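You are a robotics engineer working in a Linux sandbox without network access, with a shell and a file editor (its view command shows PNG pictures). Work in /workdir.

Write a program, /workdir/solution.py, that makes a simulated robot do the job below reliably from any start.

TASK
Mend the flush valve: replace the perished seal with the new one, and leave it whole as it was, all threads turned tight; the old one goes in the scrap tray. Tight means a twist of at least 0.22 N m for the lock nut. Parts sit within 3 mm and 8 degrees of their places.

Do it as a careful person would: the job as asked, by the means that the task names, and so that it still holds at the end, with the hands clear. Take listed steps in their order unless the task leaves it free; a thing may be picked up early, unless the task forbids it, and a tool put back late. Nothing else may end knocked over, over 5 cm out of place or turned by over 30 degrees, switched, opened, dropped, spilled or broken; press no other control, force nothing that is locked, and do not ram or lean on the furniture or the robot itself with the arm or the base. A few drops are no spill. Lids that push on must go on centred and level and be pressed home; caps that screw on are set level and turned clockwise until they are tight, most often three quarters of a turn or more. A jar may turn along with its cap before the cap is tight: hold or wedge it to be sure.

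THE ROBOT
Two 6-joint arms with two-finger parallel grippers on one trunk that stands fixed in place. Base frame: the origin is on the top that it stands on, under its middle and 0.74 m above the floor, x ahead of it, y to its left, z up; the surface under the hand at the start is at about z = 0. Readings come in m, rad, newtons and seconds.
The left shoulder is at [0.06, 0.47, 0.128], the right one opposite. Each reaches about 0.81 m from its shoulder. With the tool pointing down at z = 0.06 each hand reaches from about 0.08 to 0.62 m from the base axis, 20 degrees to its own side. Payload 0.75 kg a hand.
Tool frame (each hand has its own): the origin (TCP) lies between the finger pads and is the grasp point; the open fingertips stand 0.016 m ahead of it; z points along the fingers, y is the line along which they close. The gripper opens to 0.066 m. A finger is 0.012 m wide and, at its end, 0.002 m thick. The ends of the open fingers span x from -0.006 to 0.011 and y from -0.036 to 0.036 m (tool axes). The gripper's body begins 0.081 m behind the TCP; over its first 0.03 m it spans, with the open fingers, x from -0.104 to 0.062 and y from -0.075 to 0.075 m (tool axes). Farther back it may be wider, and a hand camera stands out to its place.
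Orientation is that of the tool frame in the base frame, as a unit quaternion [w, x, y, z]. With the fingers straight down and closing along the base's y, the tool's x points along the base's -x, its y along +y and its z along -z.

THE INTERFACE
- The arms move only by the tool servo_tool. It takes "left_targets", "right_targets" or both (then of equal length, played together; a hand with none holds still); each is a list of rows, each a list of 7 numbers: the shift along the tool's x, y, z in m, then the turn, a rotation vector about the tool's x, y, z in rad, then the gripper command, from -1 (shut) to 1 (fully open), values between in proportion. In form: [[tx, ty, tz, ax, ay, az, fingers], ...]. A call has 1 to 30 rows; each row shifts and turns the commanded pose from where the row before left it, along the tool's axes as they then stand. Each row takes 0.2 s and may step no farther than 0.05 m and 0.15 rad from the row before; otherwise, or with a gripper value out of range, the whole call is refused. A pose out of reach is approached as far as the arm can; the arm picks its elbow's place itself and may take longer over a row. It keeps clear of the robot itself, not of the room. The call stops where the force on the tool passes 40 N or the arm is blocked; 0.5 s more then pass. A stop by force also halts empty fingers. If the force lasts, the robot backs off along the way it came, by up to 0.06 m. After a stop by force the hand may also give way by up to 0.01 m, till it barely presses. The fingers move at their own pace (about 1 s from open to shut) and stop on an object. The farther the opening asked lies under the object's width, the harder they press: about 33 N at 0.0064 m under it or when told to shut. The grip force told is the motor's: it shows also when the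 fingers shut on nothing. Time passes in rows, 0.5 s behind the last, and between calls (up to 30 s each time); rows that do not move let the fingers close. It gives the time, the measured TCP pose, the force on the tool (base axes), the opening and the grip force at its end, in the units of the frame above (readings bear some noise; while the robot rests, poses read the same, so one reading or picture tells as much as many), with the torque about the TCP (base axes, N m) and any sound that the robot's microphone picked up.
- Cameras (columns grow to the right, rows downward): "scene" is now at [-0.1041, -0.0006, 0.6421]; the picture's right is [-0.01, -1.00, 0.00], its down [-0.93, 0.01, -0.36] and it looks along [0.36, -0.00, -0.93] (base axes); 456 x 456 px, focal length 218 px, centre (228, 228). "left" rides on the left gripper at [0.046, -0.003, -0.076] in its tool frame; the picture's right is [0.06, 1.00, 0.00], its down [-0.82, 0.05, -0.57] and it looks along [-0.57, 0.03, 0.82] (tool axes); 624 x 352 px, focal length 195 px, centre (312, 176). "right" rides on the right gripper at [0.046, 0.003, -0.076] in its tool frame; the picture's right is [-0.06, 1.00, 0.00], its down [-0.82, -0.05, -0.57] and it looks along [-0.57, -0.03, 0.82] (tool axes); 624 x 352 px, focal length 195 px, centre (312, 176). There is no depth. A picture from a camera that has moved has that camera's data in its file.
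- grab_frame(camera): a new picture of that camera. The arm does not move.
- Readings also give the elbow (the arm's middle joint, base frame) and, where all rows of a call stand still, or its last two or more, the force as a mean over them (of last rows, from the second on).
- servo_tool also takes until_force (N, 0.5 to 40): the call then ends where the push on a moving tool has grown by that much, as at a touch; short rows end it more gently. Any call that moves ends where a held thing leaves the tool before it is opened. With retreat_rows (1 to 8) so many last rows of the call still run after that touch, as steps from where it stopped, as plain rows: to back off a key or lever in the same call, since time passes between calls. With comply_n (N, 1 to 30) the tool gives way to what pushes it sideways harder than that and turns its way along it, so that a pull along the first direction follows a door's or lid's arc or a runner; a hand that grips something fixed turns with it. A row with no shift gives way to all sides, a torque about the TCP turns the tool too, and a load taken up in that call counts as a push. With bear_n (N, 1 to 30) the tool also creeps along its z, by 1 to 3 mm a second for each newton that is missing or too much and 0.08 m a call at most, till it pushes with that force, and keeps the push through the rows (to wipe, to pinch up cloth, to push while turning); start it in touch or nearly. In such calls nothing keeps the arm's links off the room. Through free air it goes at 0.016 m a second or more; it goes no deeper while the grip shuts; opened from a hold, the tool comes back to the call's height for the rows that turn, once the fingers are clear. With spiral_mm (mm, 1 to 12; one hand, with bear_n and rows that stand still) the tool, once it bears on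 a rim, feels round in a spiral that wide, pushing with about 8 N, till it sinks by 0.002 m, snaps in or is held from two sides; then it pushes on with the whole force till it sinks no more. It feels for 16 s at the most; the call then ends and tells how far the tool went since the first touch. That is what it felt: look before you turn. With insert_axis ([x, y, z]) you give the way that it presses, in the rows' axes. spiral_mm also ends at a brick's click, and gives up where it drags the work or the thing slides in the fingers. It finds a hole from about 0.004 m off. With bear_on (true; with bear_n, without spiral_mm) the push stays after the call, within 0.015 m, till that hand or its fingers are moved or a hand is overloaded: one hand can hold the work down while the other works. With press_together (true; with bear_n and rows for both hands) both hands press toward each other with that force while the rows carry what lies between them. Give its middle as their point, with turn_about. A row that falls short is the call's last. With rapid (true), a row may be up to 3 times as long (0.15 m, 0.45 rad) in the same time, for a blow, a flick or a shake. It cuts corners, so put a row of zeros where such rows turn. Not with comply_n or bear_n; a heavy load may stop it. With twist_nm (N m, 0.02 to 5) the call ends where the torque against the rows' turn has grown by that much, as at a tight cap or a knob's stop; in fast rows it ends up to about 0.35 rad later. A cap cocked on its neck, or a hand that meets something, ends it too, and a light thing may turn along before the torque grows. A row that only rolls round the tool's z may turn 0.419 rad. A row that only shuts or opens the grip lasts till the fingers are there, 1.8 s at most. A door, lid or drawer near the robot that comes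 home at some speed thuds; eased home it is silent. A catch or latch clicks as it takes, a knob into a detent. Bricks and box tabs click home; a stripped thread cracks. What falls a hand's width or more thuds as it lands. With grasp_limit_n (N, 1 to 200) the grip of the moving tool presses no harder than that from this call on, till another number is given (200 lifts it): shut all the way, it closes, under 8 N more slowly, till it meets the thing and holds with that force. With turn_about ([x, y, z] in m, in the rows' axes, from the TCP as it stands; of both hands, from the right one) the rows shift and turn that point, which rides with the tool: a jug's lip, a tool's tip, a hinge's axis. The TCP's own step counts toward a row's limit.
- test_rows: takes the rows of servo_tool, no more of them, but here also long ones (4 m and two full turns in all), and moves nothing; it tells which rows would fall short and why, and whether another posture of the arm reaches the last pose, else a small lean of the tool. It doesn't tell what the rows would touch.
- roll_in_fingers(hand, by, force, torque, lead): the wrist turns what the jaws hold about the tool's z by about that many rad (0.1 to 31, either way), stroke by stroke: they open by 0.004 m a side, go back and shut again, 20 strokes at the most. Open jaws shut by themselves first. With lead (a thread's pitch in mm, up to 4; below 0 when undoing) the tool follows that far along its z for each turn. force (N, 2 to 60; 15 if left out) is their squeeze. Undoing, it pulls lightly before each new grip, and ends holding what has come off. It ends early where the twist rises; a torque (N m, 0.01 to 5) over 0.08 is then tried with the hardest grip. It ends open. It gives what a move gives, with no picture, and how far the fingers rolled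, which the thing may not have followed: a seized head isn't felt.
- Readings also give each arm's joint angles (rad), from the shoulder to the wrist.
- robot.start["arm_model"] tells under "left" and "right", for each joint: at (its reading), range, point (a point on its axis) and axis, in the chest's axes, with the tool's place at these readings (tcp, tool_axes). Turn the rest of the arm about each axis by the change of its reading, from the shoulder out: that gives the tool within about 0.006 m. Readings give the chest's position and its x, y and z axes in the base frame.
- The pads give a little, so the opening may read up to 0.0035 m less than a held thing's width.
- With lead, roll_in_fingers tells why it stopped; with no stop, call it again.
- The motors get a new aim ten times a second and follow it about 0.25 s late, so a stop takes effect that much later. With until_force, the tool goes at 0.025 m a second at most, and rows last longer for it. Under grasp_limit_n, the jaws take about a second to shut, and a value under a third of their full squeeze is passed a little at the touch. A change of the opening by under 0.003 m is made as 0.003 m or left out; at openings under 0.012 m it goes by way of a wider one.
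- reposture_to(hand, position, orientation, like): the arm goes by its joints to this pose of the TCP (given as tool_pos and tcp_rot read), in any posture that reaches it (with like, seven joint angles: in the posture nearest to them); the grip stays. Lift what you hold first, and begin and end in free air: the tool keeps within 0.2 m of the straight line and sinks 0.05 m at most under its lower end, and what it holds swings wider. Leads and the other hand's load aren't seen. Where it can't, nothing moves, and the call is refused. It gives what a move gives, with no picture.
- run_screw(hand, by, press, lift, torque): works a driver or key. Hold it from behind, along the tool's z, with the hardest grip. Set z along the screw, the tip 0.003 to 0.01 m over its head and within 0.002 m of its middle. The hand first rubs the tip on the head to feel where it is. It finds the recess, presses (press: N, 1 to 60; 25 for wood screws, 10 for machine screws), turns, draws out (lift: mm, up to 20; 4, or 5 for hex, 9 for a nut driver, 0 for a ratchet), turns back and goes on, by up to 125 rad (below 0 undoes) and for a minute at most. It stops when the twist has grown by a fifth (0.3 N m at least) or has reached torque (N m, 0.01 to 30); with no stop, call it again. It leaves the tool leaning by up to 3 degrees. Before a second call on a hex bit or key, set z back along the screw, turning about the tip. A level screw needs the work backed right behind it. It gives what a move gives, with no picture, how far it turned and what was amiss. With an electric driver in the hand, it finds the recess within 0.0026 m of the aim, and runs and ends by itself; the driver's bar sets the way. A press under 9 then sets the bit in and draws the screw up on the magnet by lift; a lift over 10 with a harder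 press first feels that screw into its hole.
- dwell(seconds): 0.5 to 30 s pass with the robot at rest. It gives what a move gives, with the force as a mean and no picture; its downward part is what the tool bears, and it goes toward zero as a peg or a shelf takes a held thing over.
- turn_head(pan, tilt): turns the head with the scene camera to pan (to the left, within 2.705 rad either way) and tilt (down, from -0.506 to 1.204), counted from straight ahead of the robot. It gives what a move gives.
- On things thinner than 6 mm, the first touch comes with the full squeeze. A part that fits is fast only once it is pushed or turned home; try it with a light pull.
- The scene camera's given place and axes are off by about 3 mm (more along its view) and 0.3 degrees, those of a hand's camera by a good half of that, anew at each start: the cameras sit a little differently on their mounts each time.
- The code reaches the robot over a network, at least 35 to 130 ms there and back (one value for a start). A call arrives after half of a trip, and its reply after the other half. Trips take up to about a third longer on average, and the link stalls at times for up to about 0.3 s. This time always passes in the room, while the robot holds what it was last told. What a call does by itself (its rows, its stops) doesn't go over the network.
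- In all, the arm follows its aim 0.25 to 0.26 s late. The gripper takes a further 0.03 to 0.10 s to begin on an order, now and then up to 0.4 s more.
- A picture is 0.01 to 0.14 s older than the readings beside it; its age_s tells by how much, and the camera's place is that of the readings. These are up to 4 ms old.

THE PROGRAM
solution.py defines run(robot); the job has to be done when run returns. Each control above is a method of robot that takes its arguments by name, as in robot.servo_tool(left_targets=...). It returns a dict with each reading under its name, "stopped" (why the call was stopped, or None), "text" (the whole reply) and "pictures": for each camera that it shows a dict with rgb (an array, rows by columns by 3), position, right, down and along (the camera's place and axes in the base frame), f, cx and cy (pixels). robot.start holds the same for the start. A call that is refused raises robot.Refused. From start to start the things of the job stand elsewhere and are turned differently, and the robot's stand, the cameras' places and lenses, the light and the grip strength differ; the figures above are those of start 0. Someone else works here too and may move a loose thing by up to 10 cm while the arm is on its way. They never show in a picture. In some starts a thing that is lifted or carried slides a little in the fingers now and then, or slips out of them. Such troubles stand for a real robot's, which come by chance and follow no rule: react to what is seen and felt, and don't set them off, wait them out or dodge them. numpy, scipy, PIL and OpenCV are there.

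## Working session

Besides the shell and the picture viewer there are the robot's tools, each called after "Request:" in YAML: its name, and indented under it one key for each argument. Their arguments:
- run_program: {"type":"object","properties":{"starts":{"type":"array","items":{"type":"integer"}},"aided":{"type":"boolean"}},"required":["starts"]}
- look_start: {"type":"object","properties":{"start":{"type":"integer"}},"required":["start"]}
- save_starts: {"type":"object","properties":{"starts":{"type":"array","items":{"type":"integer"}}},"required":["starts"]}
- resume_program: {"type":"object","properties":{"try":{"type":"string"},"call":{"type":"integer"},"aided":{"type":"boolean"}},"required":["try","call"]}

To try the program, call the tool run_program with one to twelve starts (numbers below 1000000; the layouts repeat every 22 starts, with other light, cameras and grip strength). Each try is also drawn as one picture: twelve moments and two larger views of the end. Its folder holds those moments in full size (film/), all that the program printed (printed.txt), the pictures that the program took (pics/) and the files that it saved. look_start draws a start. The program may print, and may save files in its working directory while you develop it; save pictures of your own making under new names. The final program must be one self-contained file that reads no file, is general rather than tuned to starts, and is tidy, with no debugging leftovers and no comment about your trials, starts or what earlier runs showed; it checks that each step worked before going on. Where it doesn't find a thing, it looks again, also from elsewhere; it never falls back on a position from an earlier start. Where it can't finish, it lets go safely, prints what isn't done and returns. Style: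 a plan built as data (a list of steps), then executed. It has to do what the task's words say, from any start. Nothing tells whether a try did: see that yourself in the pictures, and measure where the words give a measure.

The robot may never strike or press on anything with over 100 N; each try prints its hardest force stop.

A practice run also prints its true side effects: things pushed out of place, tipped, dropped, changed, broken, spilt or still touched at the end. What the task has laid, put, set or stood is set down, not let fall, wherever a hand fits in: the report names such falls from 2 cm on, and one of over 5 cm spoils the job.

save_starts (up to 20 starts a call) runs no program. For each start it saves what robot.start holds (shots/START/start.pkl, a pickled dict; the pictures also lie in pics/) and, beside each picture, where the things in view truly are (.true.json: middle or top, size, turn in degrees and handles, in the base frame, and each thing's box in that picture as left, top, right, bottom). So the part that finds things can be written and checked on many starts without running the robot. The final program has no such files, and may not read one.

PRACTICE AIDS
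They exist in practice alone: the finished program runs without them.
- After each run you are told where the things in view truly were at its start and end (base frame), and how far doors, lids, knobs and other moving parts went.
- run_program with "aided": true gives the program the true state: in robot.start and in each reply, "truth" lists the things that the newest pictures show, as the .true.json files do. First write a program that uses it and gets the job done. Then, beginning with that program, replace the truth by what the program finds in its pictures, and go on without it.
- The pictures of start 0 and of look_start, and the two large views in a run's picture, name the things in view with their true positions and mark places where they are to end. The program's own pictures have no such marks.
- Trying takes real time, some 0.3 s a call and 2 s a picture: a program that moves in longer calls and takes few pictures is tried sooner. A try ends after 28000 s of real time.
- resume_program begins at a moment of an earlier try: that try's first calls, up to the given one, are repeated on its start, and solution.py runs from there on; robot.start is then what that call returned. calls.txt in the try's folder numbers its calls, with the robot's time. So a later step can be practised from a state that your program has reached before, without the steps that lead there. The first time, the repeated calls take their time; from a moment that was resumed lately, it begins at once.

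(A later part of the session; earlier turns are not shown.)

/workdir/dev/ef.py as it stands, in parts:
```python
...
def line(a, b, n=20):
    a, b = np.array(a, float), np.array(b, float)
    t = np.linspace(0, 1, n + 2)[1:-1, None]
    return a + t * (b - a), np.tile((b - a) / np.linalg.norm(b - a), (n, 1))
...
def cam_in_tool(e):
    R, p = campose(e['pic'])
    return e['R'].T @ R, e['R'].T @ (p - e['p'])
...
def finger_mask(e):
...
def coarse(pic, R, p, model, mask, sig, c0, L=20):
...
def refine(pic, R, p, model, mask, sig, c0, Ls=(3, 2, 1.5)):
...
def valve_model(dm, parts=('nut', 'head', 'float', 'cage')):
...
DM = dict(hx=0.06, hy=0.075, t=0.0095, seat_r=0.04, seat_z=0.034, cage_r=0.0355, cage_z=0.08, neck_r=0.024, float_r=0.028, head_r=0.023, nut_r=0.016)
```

View /workdir/runs/006_start0/film.png

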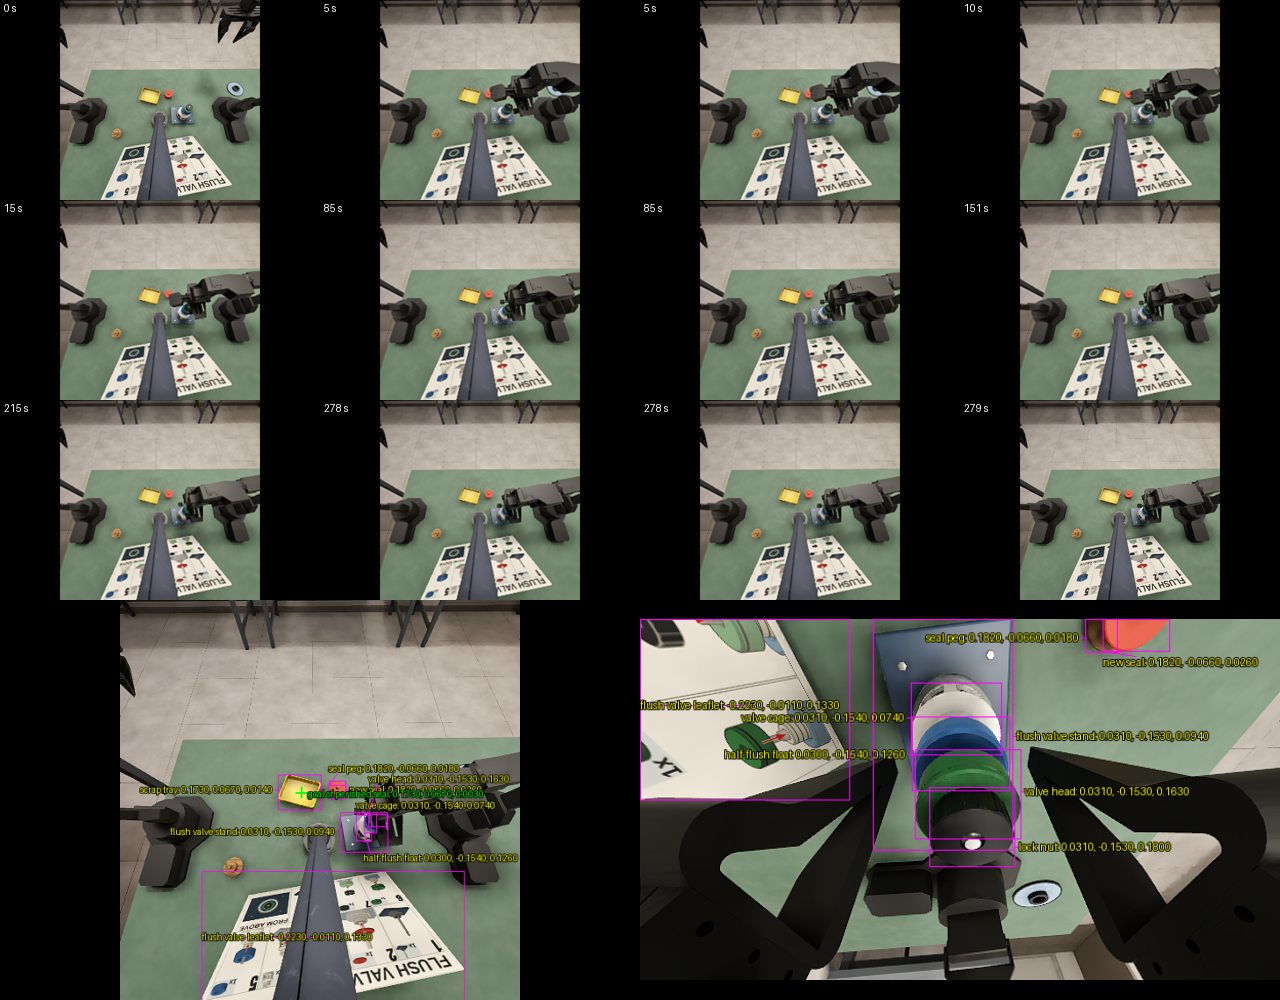

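```bash
cd /workdir; cat > dev/arm2.py <<'EOF'
import time
UP = Z = np.array([0.0, 0.0, 1.0])
JOINTS = [0, 1, 3, 4, 5, 6]
SLACK = np.array([7.0, 8.0, 9.5, 6.0, 7.0, 8.0]) / 1000

def turn(v):
    return cv2.Rodrigues(np.asarray(v, float))[0]
def turn_of(R):
    return Rot.from_matrix(R).as_rotvec()
def hand_axes(heading, tilt=0.0):
    return turn([0, 0, heading]) @ turn([0, -tilt, 0]) @ np.diag([-1.0, 1.0, -1.0])

class Chain:
    def __init__(s, start, hand):
        m = start['arm_model'][hand]; chest = np.array(start['chest position'])
        s.at = np.array(m['at'])[JOINTS]; s.points = np.array(m['point'])[JOINTS] + chest
        s.axes = np.array(m['axis'])[JOINTS]; s.axes /= np.linalg.norm(s.axes, axis=1, keepdims=True)
        s.tcp = np.array(m['tcp']) + chest; s.range = np.array(m['range'])[JOINTS]
        u, _, vt = np.linalg.svd(np.array(m['tool_axes']).T); s.R = u @ vt
    def forward(s, q):
        R, t = np.eye(3), np.zeros(3); A = []; O = []
        for j in range(6):
            a, o = R @ s.axes[j], R @ s.points[j] + t; A.append(a); O.append(o)
            Q = turn(a * (q[j] - s.at[j])); R, t = Q @ R, Q @ (t - o) + o
        p = R @ s.tcp + t; A = np.array(A); O = np.array(O)
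        return p, R @ s.R, np.vstack([np.cross(A, p - O).T, A.T]), O
    def inverse(s, p, R, q):
        q = np.array(q, float)
        for _ in range(40):
            p0, R0, J, _ = s.forward(q); e = np.r_[p - p0, turn_of(R @ R0.T)]
            if np.linalg.norm(e) < 1e-4: break
            d = np.linalg.solve(J.T @ J + 1e-5 * np.eye(6), J.T @ e); q += d * min(1, .3 / abs(d).max())
        return q, np.linalg.norm(e)

LOG = []; MOVES = []
class Arm:
    def __init__(s, robot, hand, start=None):
        s.robot, s.hand = robot, hand
        s.chain = Chain(start or robot.start, hand); s.base = s.chain.points[0] * [1, 1, 0]
        s.read(robot.start); s.aim = s.q.copy(); s.g = 1.0
        s.dp, s.dR = np.zeros(3), np.eye(3)
    def read(s, r):
        h = s.hand; s.r = r; w, x, y, z = r[h + '_tcp_rot']
        s.p, s.R = np.array(r[h + '_tool_pos'], float), Rot.from_quat([x, y, z, w]).as_matrix()
        s.F, s.T, s.w, s.gf = np.array(r[h + '_contact_force']), np.array(r[h + '_ft_torque']), r[h + '_grip_width'], r[h + '_grip_force']
        s.q = s.chain.inverse(s.p, s.R, np.array(r[h + '_joint angles'])[JOINTS])[0]
        return r
    def true(s): return s.p + s.dp, s.dR @ s.R
    def play(s, aims, grips, **kw):
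        rows = []; p0, R0 = s.chain.forward(s.aim)[:2]
        for q, g in zip(aims, grips):
            p, R = s.chain.forward(q)[:2]
            shift, rv = R0.T @ (p - p0), turn_of(R0.T @ R)
            if np.linalg.norm(shift) < 2e-5: shift = np.zeros(3); rv = rv * (abs(rv) > 2e-4)
            rows.append([*map(float, shift), *map(float, rv), float(g)]); p0, R0 = p, R
        for i in range(0, len(rows), 30):
            r = s.read(s.robot.servo_tool(**{s.hand + '_targets': rows[i:i + 30]}, **kw))
            if r['stopped']: break
        s.aim = s.q.copy() if r['stopped'] else np.array(aims[-1]); s.g = grips[-1]
        if r['stopped']: print('STOP', r['stopped'])
        return r
    def move(s, *poses, g=None, step=0.04, free=True, **kw):
        """poses: true (p, R) waypoints"""
        g = s.g if g is None else g
        p0, R0, q = s.p, s.R, s.q; lag = np.clip(s.aim - s.q, -SLACK, SLACK); aims = []
        for p, R in poses:
            p, R = np.array(p) - s.dp, s.dR.T @ R; rv = turn_of(R @ R0.T)
            n = max(1, int(np.ceil(max(np.linalg.norm(p - p0) / step, np.linalg.norm(rv) / 0.115))))
            for k in range(1, n + 1):
                qn, err = s.chain.inverse(p0 + (p - p0) * k / n, turn(rv * k / n) @ R0, q)
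                lag = np.where(abs(qn - q) > 0.001, SLACK * np.sign(qn - q), lag); q = qn; aims.append(q + lag)
            p0, R0 = p, R
        q0 = s.q
        r = s.play(aims, [g] * len(aims), **kw)
        MOVES.append(dict(q0=q0, want=q, lag=lag, got=s.q, free=free, n=len(aims), ep=s.p - p0))
        if free and not r['stopped']:
            went = (abs(s.q - q0) > 0.004) & (abs(lag) > 0.99 * SLACK)
            s.aim = s.q + np.where(went, lag, np.clip(s.aim - s.q, -SLACK, SLACK))
        return r
    def settle(s, p, R, tol=0.0005, tries=3):
        out = []
        for k in range(tries + 1):
            pt, Rt = s.true(); e = pt - p; out.append((e * 1e3).round(1))
            if k == tries or (np.linalg.norm(e) < tol and np.linalg.norm(turn_of(Rt @ R.T)) < 0.012): break
            s.move((p, R))
        print('  settle', *out)
    def grip(s, g, **kw):
        return s.play([s.aim], [g], **kw)
    def roll(s, angle, g=None, first=None):
        n = int(np.ceil(abs(angle) / 0.41)); g = s.g if g is None else g
        rows = ([[0, 0, 0, 0, 0, 0, first]] if first is not None else []) + [[0, 0, 0, 0, 0, angle / n, g]] * n
        q0 = s.q[5]; r = s.read(s.robot.servo_tool(**{s.hand + '_targets': rows})); s.g = g
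        s.aim = s.aim + np.r_[np.zeros(5), angle * (1 if s.hand == 'right' else -1)]
        if r['stopped']: print('STOP', r['stopped']); s.aim = s.q.copy()
        return r
    # --- dev helpers
    def calibrate(s):
        e = dict(pic=s.robot.start['pictures'][s.hand], R=s.R, p=s.p, w=s.w)
        R0, p0 = cam_in_tool(e); sig = np.array([.002] * 3 + [.003] * 3); m = np.zeros((352, 624), bool)
        R, p = coarse(e['pic'], R0, p0, fmodel(s.w), m, sig, p0)
        s.Rc, s.pc, I = refine(e['pic'], R, p, fmodel(s.w), m, sig, p0)
        print('mount', s.pc, (abs(I['r']) < 1).mean())
    def shot(s, tag='', cam=None):
        cam = cam or s.hand; r = s.robot.grab_frame(camera=cam)
        e = dict(tag=tag, pic=r['pictures'][cam], p=s.p, R=s.R, q=s.q, w=s.w, F=s.F, T=s.T, truth=r.get('truth'), Rc=s.Rc, pc=s.pc, dp=s.dp, dR=s.dR, cam=cam, t=s.r['time_s'], hand=s.hand)
        LOG.append(dict(e, pic={k: v for k, v in e['pic'].items() if k != 'rgb'})); save(); return e
    def fix(s, V, parts, tag='fix'):
        e = s.shot(tag); pt, Rt = s.true()
        R0, p0 = Rt @ s.Rc, pt + Rt @ s.pc - V; m = valve_model(DM, parts); mask = finger_mask(e)
        sig = np.array([.004, .004, .004, .025, .025, .025]); c0 = pt - V
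        R, p = coarse(e['pic'], R0, p0, m, mask, sig, c0)
        R, p, I = refine(e['pic'], R, p, m, mask, sig * (2 if len(parts) > 1 else .3), c0)
        Rt = R @ s.Rc.T; pt = p - Rt @ s.pc + V
        s.dp, s.dR = pt - s.p, Rt @ s.R.T
        print(tag, 'dp', (s.dp * 1e3).round(1), 'dR', np.degrees(turn_of(s.dR)).round(2), 'in %.2f' % (abs(I['r']) < 1).mean(), 'tcp', ((pt - V) * 1e3).round(1))
        return e
    def tell(s, tag, V):
        pt, Rt = s.true(); print(tag, 't=%.0f' % s.r['time_s'], 'tcp', ((pt - V) * 1e3).round(1), 'F', s.F, 'T', s.T, 'w', s.w, 'gf', s.gf, [l for l in s.r['text'].split('\n') if 'sound' in l or 'hear' in l], flush=True)
def save(): pickle.dump(dict(log=LOG, moves=MOVES), open('log.pkl', 'wb'))
def brief(e, *names):
    return ' | '.join('%s %s y%d t%d' % (t['name'][-5:], (np.array(t['centre']) * 1e3).round().astype(int), t['yaw'], t['tilt']) for n in names for t in e['truth'] if t['name'] == n and 'centre' in t)
FING = np.array([[8.37,3.11,13.81,17.41,22.13,-30.51],[9.08,0.15,15.73,2.1,0.01,15.52],[-2.17,0.22,13.55,-24.49,6.31,-47.93],[12.27,8.26,-45.89,19.29,9.42,-53.59],[16.62,9.1,-55.04,2.11,8.53,-55.34],[6.8,4.07,-25.52,8.1,8.52,-41.64]]).reshape(-1,2,3)/1e3
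def fmodel(w):
    def model(eye):
        E=[line(*((seg+[0,w/2,0])*[1,sg,1]),n) for sg in (-1,1) for seg,n in zip(FING,[24,8,30,12,12,10])]
        P=np.vstack([e[0] for e in E]); return P,np.vstack([e[1] for e in E]),np.zeros(len(P))
    return model
EOF
cat > dev/e5.py <<'EOF'
NAMES = dict(nut='lock nut', head='valve head', float='half-flush float', cage='valve cage', tube='lift tube', seal='perished seal')
ST = 'flush valve stand'
def run(robot):
    a = Arm(robot, 'right'); a.calibrate()
    T = {t['name']: t for t in robot.start['truth']}
    V = np.array(T['lock nut']['centre']) * [1, 1, 0]
    hd = np.arctan2(*(V - a.base)[[1, 0]]); D = hand_axes(hd); u = (V - a.base) / np.linalg.norm(V - a.base)
    spots = dict(nut=(.17, -.30), head=(.25, -.30), float=(.29, -.39), cage=(.20, -.40), tube=(.29, -.47))
    spots = {k: np.array([V[0] + x, y, 0]) for k, (x, y) in spots.items()}
    spots['tube'][0] -= 0.02; spots['tube'][1] = -0.465
    parts = ['nut', 'head', 'float', 'cage']
    a.move(([0.22, -0.3, 0.30], hand_axes(0.8)), (V + .235 * Z, D)); a.fix(V, parts)
    geo = dict(nut=(.191, .173, .22, .4), head=(.173, .153, .235, .9), float=(.135, .114, .24, 1), cage=(.117, .034, .29, 1), tube=(.150, .061, .295, .5))
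    for name, (zg, zf, zl, g) in geo.items():
        if name != 'nut':
            a.move((V + .235 * Z, D), g=g); a.fix(V, parts, 'above ' + name)
            if name in ('head', 'float', 'tube'):
                a.move((V + .21 * Z - .05 * u, hand_axes(hd, .3))); a.shot('side ' + name)
                a.move((V + .235 * Z, D))
        a.move((V + (zg + .02) * Z, D), (V + zg * Z, D), g=g, step=0.025); a.settle(V + zg * Z, D)
        e = a.fix(V, parts, 'at ' + name); a.settle(V + zg * Z, D, 0.0007)
        a.grip(-1); a.tell('gripped', V); e = a.shot('gripped ' + name)
        turned = 0
        for stroke in range(16):
            if name != 'nut' or stroke:
                z0 = a.p[2]; keep = a.aim.copy(); pt, Rt = a.true()
                a.move((pt + .005 * Z, Rt), free=False); rise = a.p[2] - z0
                e = a.shot('pull ' + name); print('turned %.2f rise %.1f' % (turned / 6.283, rise * 1e3), 'F', a.F, 'w', a.w, 'z %.1f' % (a.true()[0][2] * 1e3), brief(e, NAMES[name], 'lift tube', ST), flush=True)
                if rise > 0.003: break
                if name != 'nut' and stroke > 3: return
                a.play([keep], [-1])
                keep = a.aim.copy()
            a.roll(2.9 - a.aim[5], g=g, first=g)
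            pt, Rt = a.true(); tgt = V + (zg + turned / 6.283 * .00125) * Z
            if np.linalg.norm(pt - tgt) > 0.0008: a.settle(tgt, Rt, 0.0008, 1)
            a.roll(-5.8, g=-1, first=-1); turned += 5.8
        pt, Rt = a.true()
        a.move((V + zl * Z, Rt), step=0.012, free=False); a.tell('lifted', V)
        e = a.shot('lifted ' + name); print(brief(e, *NAMES.values(), ST))
        if name in parts: parts.remove(name)
        if abs(a.aim[5]) > 1: a.roll(-a.aim[5])
        for off in (0, .03, .06):
            a.move((V + zl * Z + off * u, D)); e = a.shot('held %s %.2f' % (name, off))
        P = spots[name]; Dp = hand_axes(np.arctan2(*(P - a.base)[[1, 0]])); h = zg - zf
        a.move((V + zl * Z, D), (P + zl * Z, Dp), (P + (h + .02) * Z, Dp)); e = a.shot('over park ' + name); print(brief(e, NAMES[name]))
        a.move((P + (h - .003) * Z, Dp), step=0.006, free=False); a.tell('down', P); e = a.shot('down ' + name); print(brief(e, NAMES[name]))
        a.grip(1); a.shot('released ' + name)
        a.move((P + (h + .05) * Z, Dp)); e = a.shot('parked ' + name); print(brief(e, NAMES[name]), flush=True)
        a.move((P + .235 * Z, Dp))
    a.move((V + .235 * Z, D)); a.fix(V, parts, 'above seal')
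    a.move((V + .12 * Z - .07 * u + .1 * Z, D), (V + .11 * Z - .07 * u, hand_axes(hd, .35))); a.shot('side seal')
    a.move((V + .24 * Z - .07 * u, D))
    G = hand_axes(0.0, -np.radians(42)); off = G @ [.004, 0, .010]; X = np.array([1., 0, 0])
    a.move((V + .24 * Z, D), (V + .22 * Z - off, G)); print(a.q); a.fix(V, parts, 'tilted top')
    a.move((V + .14 * Z - off, G)); a.fix(V, parts, 'tilted mid')
    a.move((V + .08 * Z - off, G), step=0.02); a.settle(V + .08 * Z - off, G); a.fix(V, parts, 'tilted low')
    a.move((V + .0585 * Z - off, G), step=0.01); a.settle(V + .0585 * Z - off, G); a.shot('at seal'); print(a.q)
    a.grip(-1, grasp_limit_n=12); a.tell('gripped', V); e = a.shot('gripped seal'); print(brief(e, NAMES['seal'], ST))
    for z in (.08, .12, .16, .2, .22):
        a.move((V + z * Z - off, G), step=0.01, free=False); a.tell('lift', V + z * Z - off); e = a.shot('seal lift'); print(brief(e, NAMES['seal'], ST))
    a.move((V + .21 * Z - off + .02 * X, G)); a.shot('seal beside')
    a.shot('scene', 'scene')
    save()
EOF
cat dev/ef.py dev/arm2.py dev/e5.py > solution.py
cat > /tmp/t.py <<'EOF'
import sys; sys.path.insert(0,'/workdir')
from solution import *
st=pickle.load(open('shots/0/start.pkl','rb')); K=Chain(st,'right')
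for V in ([.035,-.15,0],[.135,-.1,0]):
    V=np.array(V); q=np.array([1.6,0,1.6,0,1.6,0])
    G = hand_axes(0.0, -np.radians(42)); off = G @ [.004, 0, .010]
    for z in (.22,.14,.0585): q,e=K.inverse(V+z*Z-off,G,q); print(q.round(2),e, G[:,0].round(2),G[:,2].round(2))
for P in ([.205,-.3],[.235,-.4],[.305,-.465]):
    for z in (.29,.1,.02):
        q,e=K.inverse(np.r_[P,z],hand_axes(np.arctan2(P[1]+.47,P[0]-.06)),[.5,0,1.6,0,1.6,0]); print(P,z,q.round(2))
EOF
python3 /tmp/t.py
```

```text
[ 1.22 -0.04  1.81  0.68  1.66  1.18] 2.1538545226233685e-08 [-0.74  0.    0.67] [-0.67  0.   -0.74]
[1.22 0.04 1.99 0.68 1.45 1.01] 8.656683790041768e-08 [-0.74  0.    0.67] [-0.67  0.   -0.74]
[1.22 0.2  2.1  0.72 1.25 0.83] 1.1292444270585936e-07 [-0.74  0.    0.67] [-0.67  0.   -0.74]
[1.04 0.25 1.43 0.64 1.84 1.09] 5.165371235198287e-05 [-0.74  0.    0.67] [-0.67  0.   -0.74]
[1.04 0.31 1.61 0.62 1.64 0.94] 6.913045773604885e-08 [-0.74  0.    0.67] [-0.67  0.   -0.74]
[1.04 0.43 1.72 0.62 1.45 0.81] 4.47222375765281e-08 [-0.74  0.    0.67] [-0.67  0.   -0.74]
[0.205, -0.3] 0.29 [ 0.86 -0.43  1.78 -0.    1.79 -0.  ]
[0.205, -0.3] 0.1 [ 0.86 -0.35  2.37 -0.    1.12 -0.  ]
[0.205, -0.3] 0.02 [ 0.86 -0.15  2.52 -0.    0.78 -0.  ]
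[0.235, -0.4] 0.29 [ 0.38 -0.54  1.86 -0.    1.82 -0.  ]
[0.235, -0.4] 0.1 [ 0.38 -0.48  2.47 -0.    1.15 -0.  ]
[0.235, -0.4] 0.02 [ 0.38 -0.27  2.63 -0.    0.78 -0.  ]
[0.305, -0.465] 0.29 [ 0.02 -0.36  1.73 -0.    1.77 -0.  ]
[0.305, -0.465] 0.1 [ 0.02 -0.27  2.3  -0.    1.11 -0.  ]
[0.305, -0.465] 0.02 [ 0.02 -0.09  2.44 -0.    0.79 -0.  ]
```

```bash
cd /workdir; ls; ls dev runs; wc -l dev/*.py; cat dev/ef.py
```

```text
alltruth.txt
dev
pics
runs
shots
solution.py
start0
dev:
arm2.py
e1.py
e2.py
e3.py
e4.py
e5.py
ef.py
fingers.npy
fingers.py
kin.py
lib0.py
lib1.py
mont.py

runs:
003_start0
004_start1
005_start0
005_start10
005_start12
006_start0
007_start0
008_start0
  127 dev/arm2.py
   29 dev/e1.py
   19 dev/e2.py
   20 dev/e3.py
   18 dev/e4.py
   63 dev/e5.py
  168 dev/ef.py
   78 dev/fingers.py
   25 dev/kin.py
   56 dev/lib0.py
   63 dev/lib1.py
   15 dev/mont.py
  681 total
import numpy as np, cv2, pickle
from scipy.spatial.transform import Rotation as Rot
from scipy.ndimage import map_coordinates, gaussian_filter1d
from scipy.optimize import least_squares
np.set_printoptions(precision=4, suppress=True, linewidth=200)
def campose(pic):
    R = np.array([pic['right'], pic['down'], pic['along']], float).T
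    u, s, vt = np.linalg.svd(R)
    return u @ vt, np.array(pic['position'], float)
def proj(pic, R, p, P):
    c = (np.atleast_2d(P) - p) @ R
    return c[:, :2] / c[:, 2:] * pic['f'] + [pic['cx'] - .5, pic['cy'] - .5]
def circle(r, z, n=72):
    a = np.arange(n) * 2 * np.pi / n
    return np.c_[r * np.cos(a), r * np.sin(a), np.full(n, z)], np.c_[-np.sin(a), np.cos(a), np.zeros(n)]
def sides(r, z0, z1, eye, n=6):
    d = np.hypot(*eye[:2])
    if d <= r * 1.05: return np.zeros((0, 3)), np.zeros((0, 3))
    b = np.arctan2(eye[1], eye[0]); h = np.arccos(r / d)
    z = np.linspace(z0, z1, n + 2)[1:-1]
    P = np.array([[r * np.cos(b + s * h), r * np.sin(b + s * h), k] for s in (-1, 1) for k in z])
    return P, np.tile([0, 0, 1.], (len(P), 1))
def line(a, b, n=20):
    a, b = np.array(a, float), np.array(b, float)
    t = np.linspace(0, 1, n + 2)[1:-1, None]
    return a + t * (b - a), np.tile((b - a) / np.linalg.norm(b - a), (n, 1))
def hidden(P, eye, solids, eps=0.0004):
    d = eye - P
    out = np.zeros(len(P), bool)
    for r, z0, z1 in solids:
        dz = np.where(abs(d[:, 2]) < 1e-9, 1e-9, d[:, 2])
        ta, tb = (z0 + eps - P[:, 2]) / dz, (z1 - eps - P[:, 2]) / dz
        lo, hi = np.maximum(np.minimum(ta, tb), 0), np.minimum(np.maximum(ta, tb), 1)
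        t = np.clip(-(P[:, :2] * d[:, :2]).sum(1) / np.maximum((d[:, :2] ** 2).sum(1), 1e-12), lo, hi)
        out |= (lo < hi) & (np.linalg.norm(P[:, :2] + t[:, None] * d[:, :2], axis=1) < r - eps)
    return out
def draw(pic, uvs, sc=3, crop=None, col=(255, 0, 0)):
    im = cv2.resize(pic['rgb'], None, fx=sc, fy=sc, interpolation=cv2.INTER_CUBIC)
    if not isinstance(uvs, list): uvs = [(uvs, col)]
    for uv, c in uvs:
        for u, v in uv:
            if abs(u) < 2000 and abs(v) < 2000: cv2.circle(im, (int(round((u + .5) * sc - .5)), int(round((v + .5) * sc - .5))), 1, c, -1)
    if crop: im = im[crop[1] * sc:crop[3] * sc, crop[0] * sc:crop[2] * sc]
    return im
def tile(ims, cols, path):
    h, w = max(i.shape[0] for i in ims), max(i.shape[1] for i in ims)
    W = np.zeros((h * ((len(ims) + cols - 1) // cols), w * cols, 3), np.uint8)
    for k, i in enumerate(ims): W[(k // cols) * h:(k // cols) * h + i.shape[0], (k % cols) * w:(k % cols) * w + i.shape[1]] = i
    cv2.imwrite(path, W[..., ::-1])

def cam_in_tool(e):
    R, p = campose(e['pic'])
    return e['R'].T @ R, e['R'].T @ (p - e['p'])
def feat(pic):
    if 'lab' not in pic:
        lab = cv2.cvtColor(pic['rgb'].astype(np.float32) / 255, cv2.COLOR_RGB2Lab)
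        pic['lab'] = cv2.GaussianBlur(lab, (0, 0), 0.6)
    return pic['lab']
def search(pic, uv, nrm, L):
    lab = feat(pic)
    s = np.arange(-L - 1, L + 1.01, 0.5)
    tan = np.c_[-nrm[:, 1], nrm[:, 0]]
    prof = 0
    for k in (-1, 0, 1):
        xy = (uv[:, None] + s[None, :, None] * nrm[:, None] + k * tan[:, None]).astype(np.float32)
        prof = prof + cv2.remap(lab, xy[..., 0], xy[..., 1], cv2.INTER_CUBIC, borderMode=cv2.BORDER_REPLICATE) / 3
    g = np.linalg.norm(prof[:, 2:] - prof[:, :-2], axis=2)
    return s[1:-1], g, prof
def peaks(s, g, K=3, thr=3.0):
    m = (g[:, 1:-1] >= g[:, :-2]) & (g[:, 1:-1] > g[:, 2:]) & (g[:, 1:-1] > thr)
    den = g[:, :-2] - 2 * g[:, 1:-1] + g[:, 2:]
    pos = s[1:-1] + 0.25 * (g[:, :-2] - g[:, 2:]) / np.where(den < -1e-9, den, -1)
    val = np.where(m, g[:, 1:-1], 0)
    idx = np.argsort(-val, axis=1)[:, :K]
    return np.take_along_axis(pos, idx, 1), np.take_along_axis(val, idx, 1)
def finger_mask(e):
    pic = e['pic']; Rc, pc = cam_in_tool(e); m = np.zeros(pic['rgb'].shape[:2], np.uint8)
    for sg in (-1, 1):
        h = e['w'] / 2
        P = np.array([[x, sg * (h + y), z] for x, y, z in [(.007, 0, .017), (.007, .003, .017), (-.007, 0, .017), (.011, 0, -.03), (-.02, 0, -.05), (.012, .025, -.02), (.012, 0.06, -.03), (-.03, .06, -.06), (-.04, 0, -.075)]])
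        uv = proj(pic, Rc, pc, P)
        cv2.fillConvexPoly(m, cv2.convexHull(np.round(uv).astype(np.int32)), 1)
    return cv2.dilate(m, np.ones((9, 9), np.uint8)) > 0

def jac(pic, R, p, P, nrm, c0):
    """d(normal pixel offset)/d(object shift, object turn about c0)."""
    c = (P - p) @ R
    n3 = np.c_[nrm, -(nrm * c[:, :2]).sum(1) / c[:, 2]] * (pic['f'] / c[:, 2:])
    gw = n3 @ R.T
    return np.c_[gw, np.cross(P - c0, gw)]
def moved(R, p, d, c0):
    """camera pose in the object's frame after the object moved by d about c0"""
    Q = Rot.from_rotvec(d[3:]).as_matrix()
    return Q.T @ R, Q.T @ (p - c0 - d[:3]) + c0
def prep(pic, R, p, model, mask):
    P, T, ids = model(p)
    c = (P - p) @ R
    uv = proj(pic, R, p, P)
    t = proj(pic, R, p, P + 1e-4 * T) - uv
    t /= np.linalg.norm(t, axis=1, keepdims=True) + 1e-12
    H, W = mask.shape
    ok = (c[:, 2] > 0.02) & (uv[:, 0] > 3) & (uv[:, 0] < W - 4) & (uv[:, 1] > 3) & (uv[:, 1] < H - 4)
    ok[ok] = ~mask[uv[ok, 1].round().astype(int), uv[ok, 0].round().astype(int)]
    return P[ok], uv[ok], np.c_[t[ok, 1], -t[ok, 0]], ids[ok]
def coarse(pic, R, p, model, mask, sig, c0, L=20):
    P, uv, nrm, ids = prep(pic, R, p, model, mask)
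    s, g, _ = search(pic, uv, nrm, L)
    g = np.minimum(g, 12)
    J = jac(pic, R, p, P, nrm, c0)
    rng = np.random.default_rng(0)
    mu, C = np.zeros(6), np.diag(np.array(sig) ** 2)
    for sm in (4, 3, 3, 2, 2, 1.5, 1):
        gs = gaussian_filter1d(g, sm, axis=1)
        D = rng.multivariate_normal(mu, C, 1500)
        k = np.clip(np.round((D @ J.T - s[0]) * 2).astype(int), 0, len(s) - 1)
        sc = gs[np.arange(len(P)), k].mean(1) - 0.02 * ((D / sig) ** 2).sum(1)
        E = D[np.argsort(-sc)[:60]]
        mu, C = E.mean(0), np.cov(E.T) * 1.3
    return moved(R, p, mu, c0)
def refine(pic, R, p, model, mask, sig, c0, Ls=(3, 2, 1.5)):
    for L in Ls:
        P, uv, nrm, ids = prep(pic, R, p, model, mask)
        s, g, _ = search(pic, uv, nrm, L + 1)
        pos, val = peaks(s, g)
        J = jac(pic, R, p, P, nrm, c0)
        d = np.zeros(6)
        for it in range(6):
            r = pos - (J @ d)[:, None]
            k = np.argmax(np.sqrt(val) * np.exp(-r ** 2 / (2 * (L / 2) ** 2)), 1)
            r, v = r[np.arange(len(k)), k], val[np.arange(len(k)), k]
            w = np.minimum(v / 10, 1) * np.maximum(1 - (r / L) ** 2, 0) ** 2 / 0.5 ** 2
            Hs = J.T @ (J * w[:, None]) + np.diag(1 / np.array(sig) ** 2)
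            d = d + np.linalg.solve(Hs, J.T @ (w * r) - d / np.array(sig) ** 2)
        R, p = moved(R, p, d, c0)
    return R, p, dict(P=P, uv=uv + nrm * (J @ d)[:, None], nrm=nrm, ids=ids, r=r, v=v, w=w, cov=np.linalg.inv(Hs))

def valve_model(dm, parts=('nut', 'head', 'float', 'cage')):
    solids = [(dm['seat_r'], 0, dm['seat_z'])]
    if 'cage' in parts: solids += [(dm['cage_r'], 0.034, dm['cage_z']), (dm['neck_r'], 0.034, 0.114)]
    if 'float' in parts: solids += [(dm['float_r'], 0.1145, 0.137), (0.014, 0.1, 0.161)]
    if 'head' in parts: solids += [(dm['head_r'], 0.153, 0.172)]
    if 'nut' in parts: solids += [(dm['nut_r'], 0.173, 0.187)]
    def model(eye):
        E = []
        hx, hy, t = dm['hx'], dm['hy'], dm['t']
        for ax, sg in ((0, 1), (0, -1), (1, 1), (1, -1)):
            h = (hx, hy)[ax]; o = (hy, hx)[ax] - 0.006
            z = 0.0 if sg * eye[ax] > h else t
            mk = lambda k: (sg * h, k, z) if ax == 0 else (k, sg * h, z)
            if z > 0: E.append(('plate%d' % ax, *line(mk(-o), mk(o), 30)))
        def cyl(name, r, z0, z1, ch=0.0007):
            P, T = circle(r - ch, z1 - 0.0002); far = (P[:, :2] @ eye[:2]) < r * r
            if eye[2] > z1: E.append((name + '_top', P[far], T[far]))
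            P, T = circle(r - 0.0002, z0 + ch); near = (P[:, :2] @ eye[:2]) > r * r
            if eye[2] > z0: E.append((name + '_foot', P[near], T[near]))
            E.append((name + '_side', *sides(r, z0, z1, eye)))
        if 'nut' in parts: cyl('nut', dm['nut_r'], 0.173, 0.187, 0.0003)
        if 'head' in parts: cyl('head', dm['head_r'], 0.153, 0.173)
        if 'float' in parts: cyl('float', dm['float_r'], 0.114, 0.138)
        if 'cage' in parts:
            E.append(('neck_side', *sides(dm['neck_r'], 0.092, 0.114, eye)))
            E.append(('cage_side', *sides(dm['cage_r'], 0.036, dm['cage_z'], eye, 10)))
        E.append(('seat_side', *sides(dm['seat_r'], t, dm['seat_z'], eye)))
        P = np.vstack([e[1] for e in E]); T = np.vstack([e[2] for e in E]); ids = np.concatenate([[e[0]] * len(e[1]) for e in E])
        ok = ~hidden(P, eye, solids, 0.0009)
        return P[ok], T[ok], ids[ok]
    return model
DM = dict(hx=0.06, hy=0.075, t=0.0095, seat_r=0.04, seat_z=0.034, cage_r=0.0355, cage_z=0.08, neck_r=0.024, float_r=0.028, head_r=0.023, nut_r=0.016)
```

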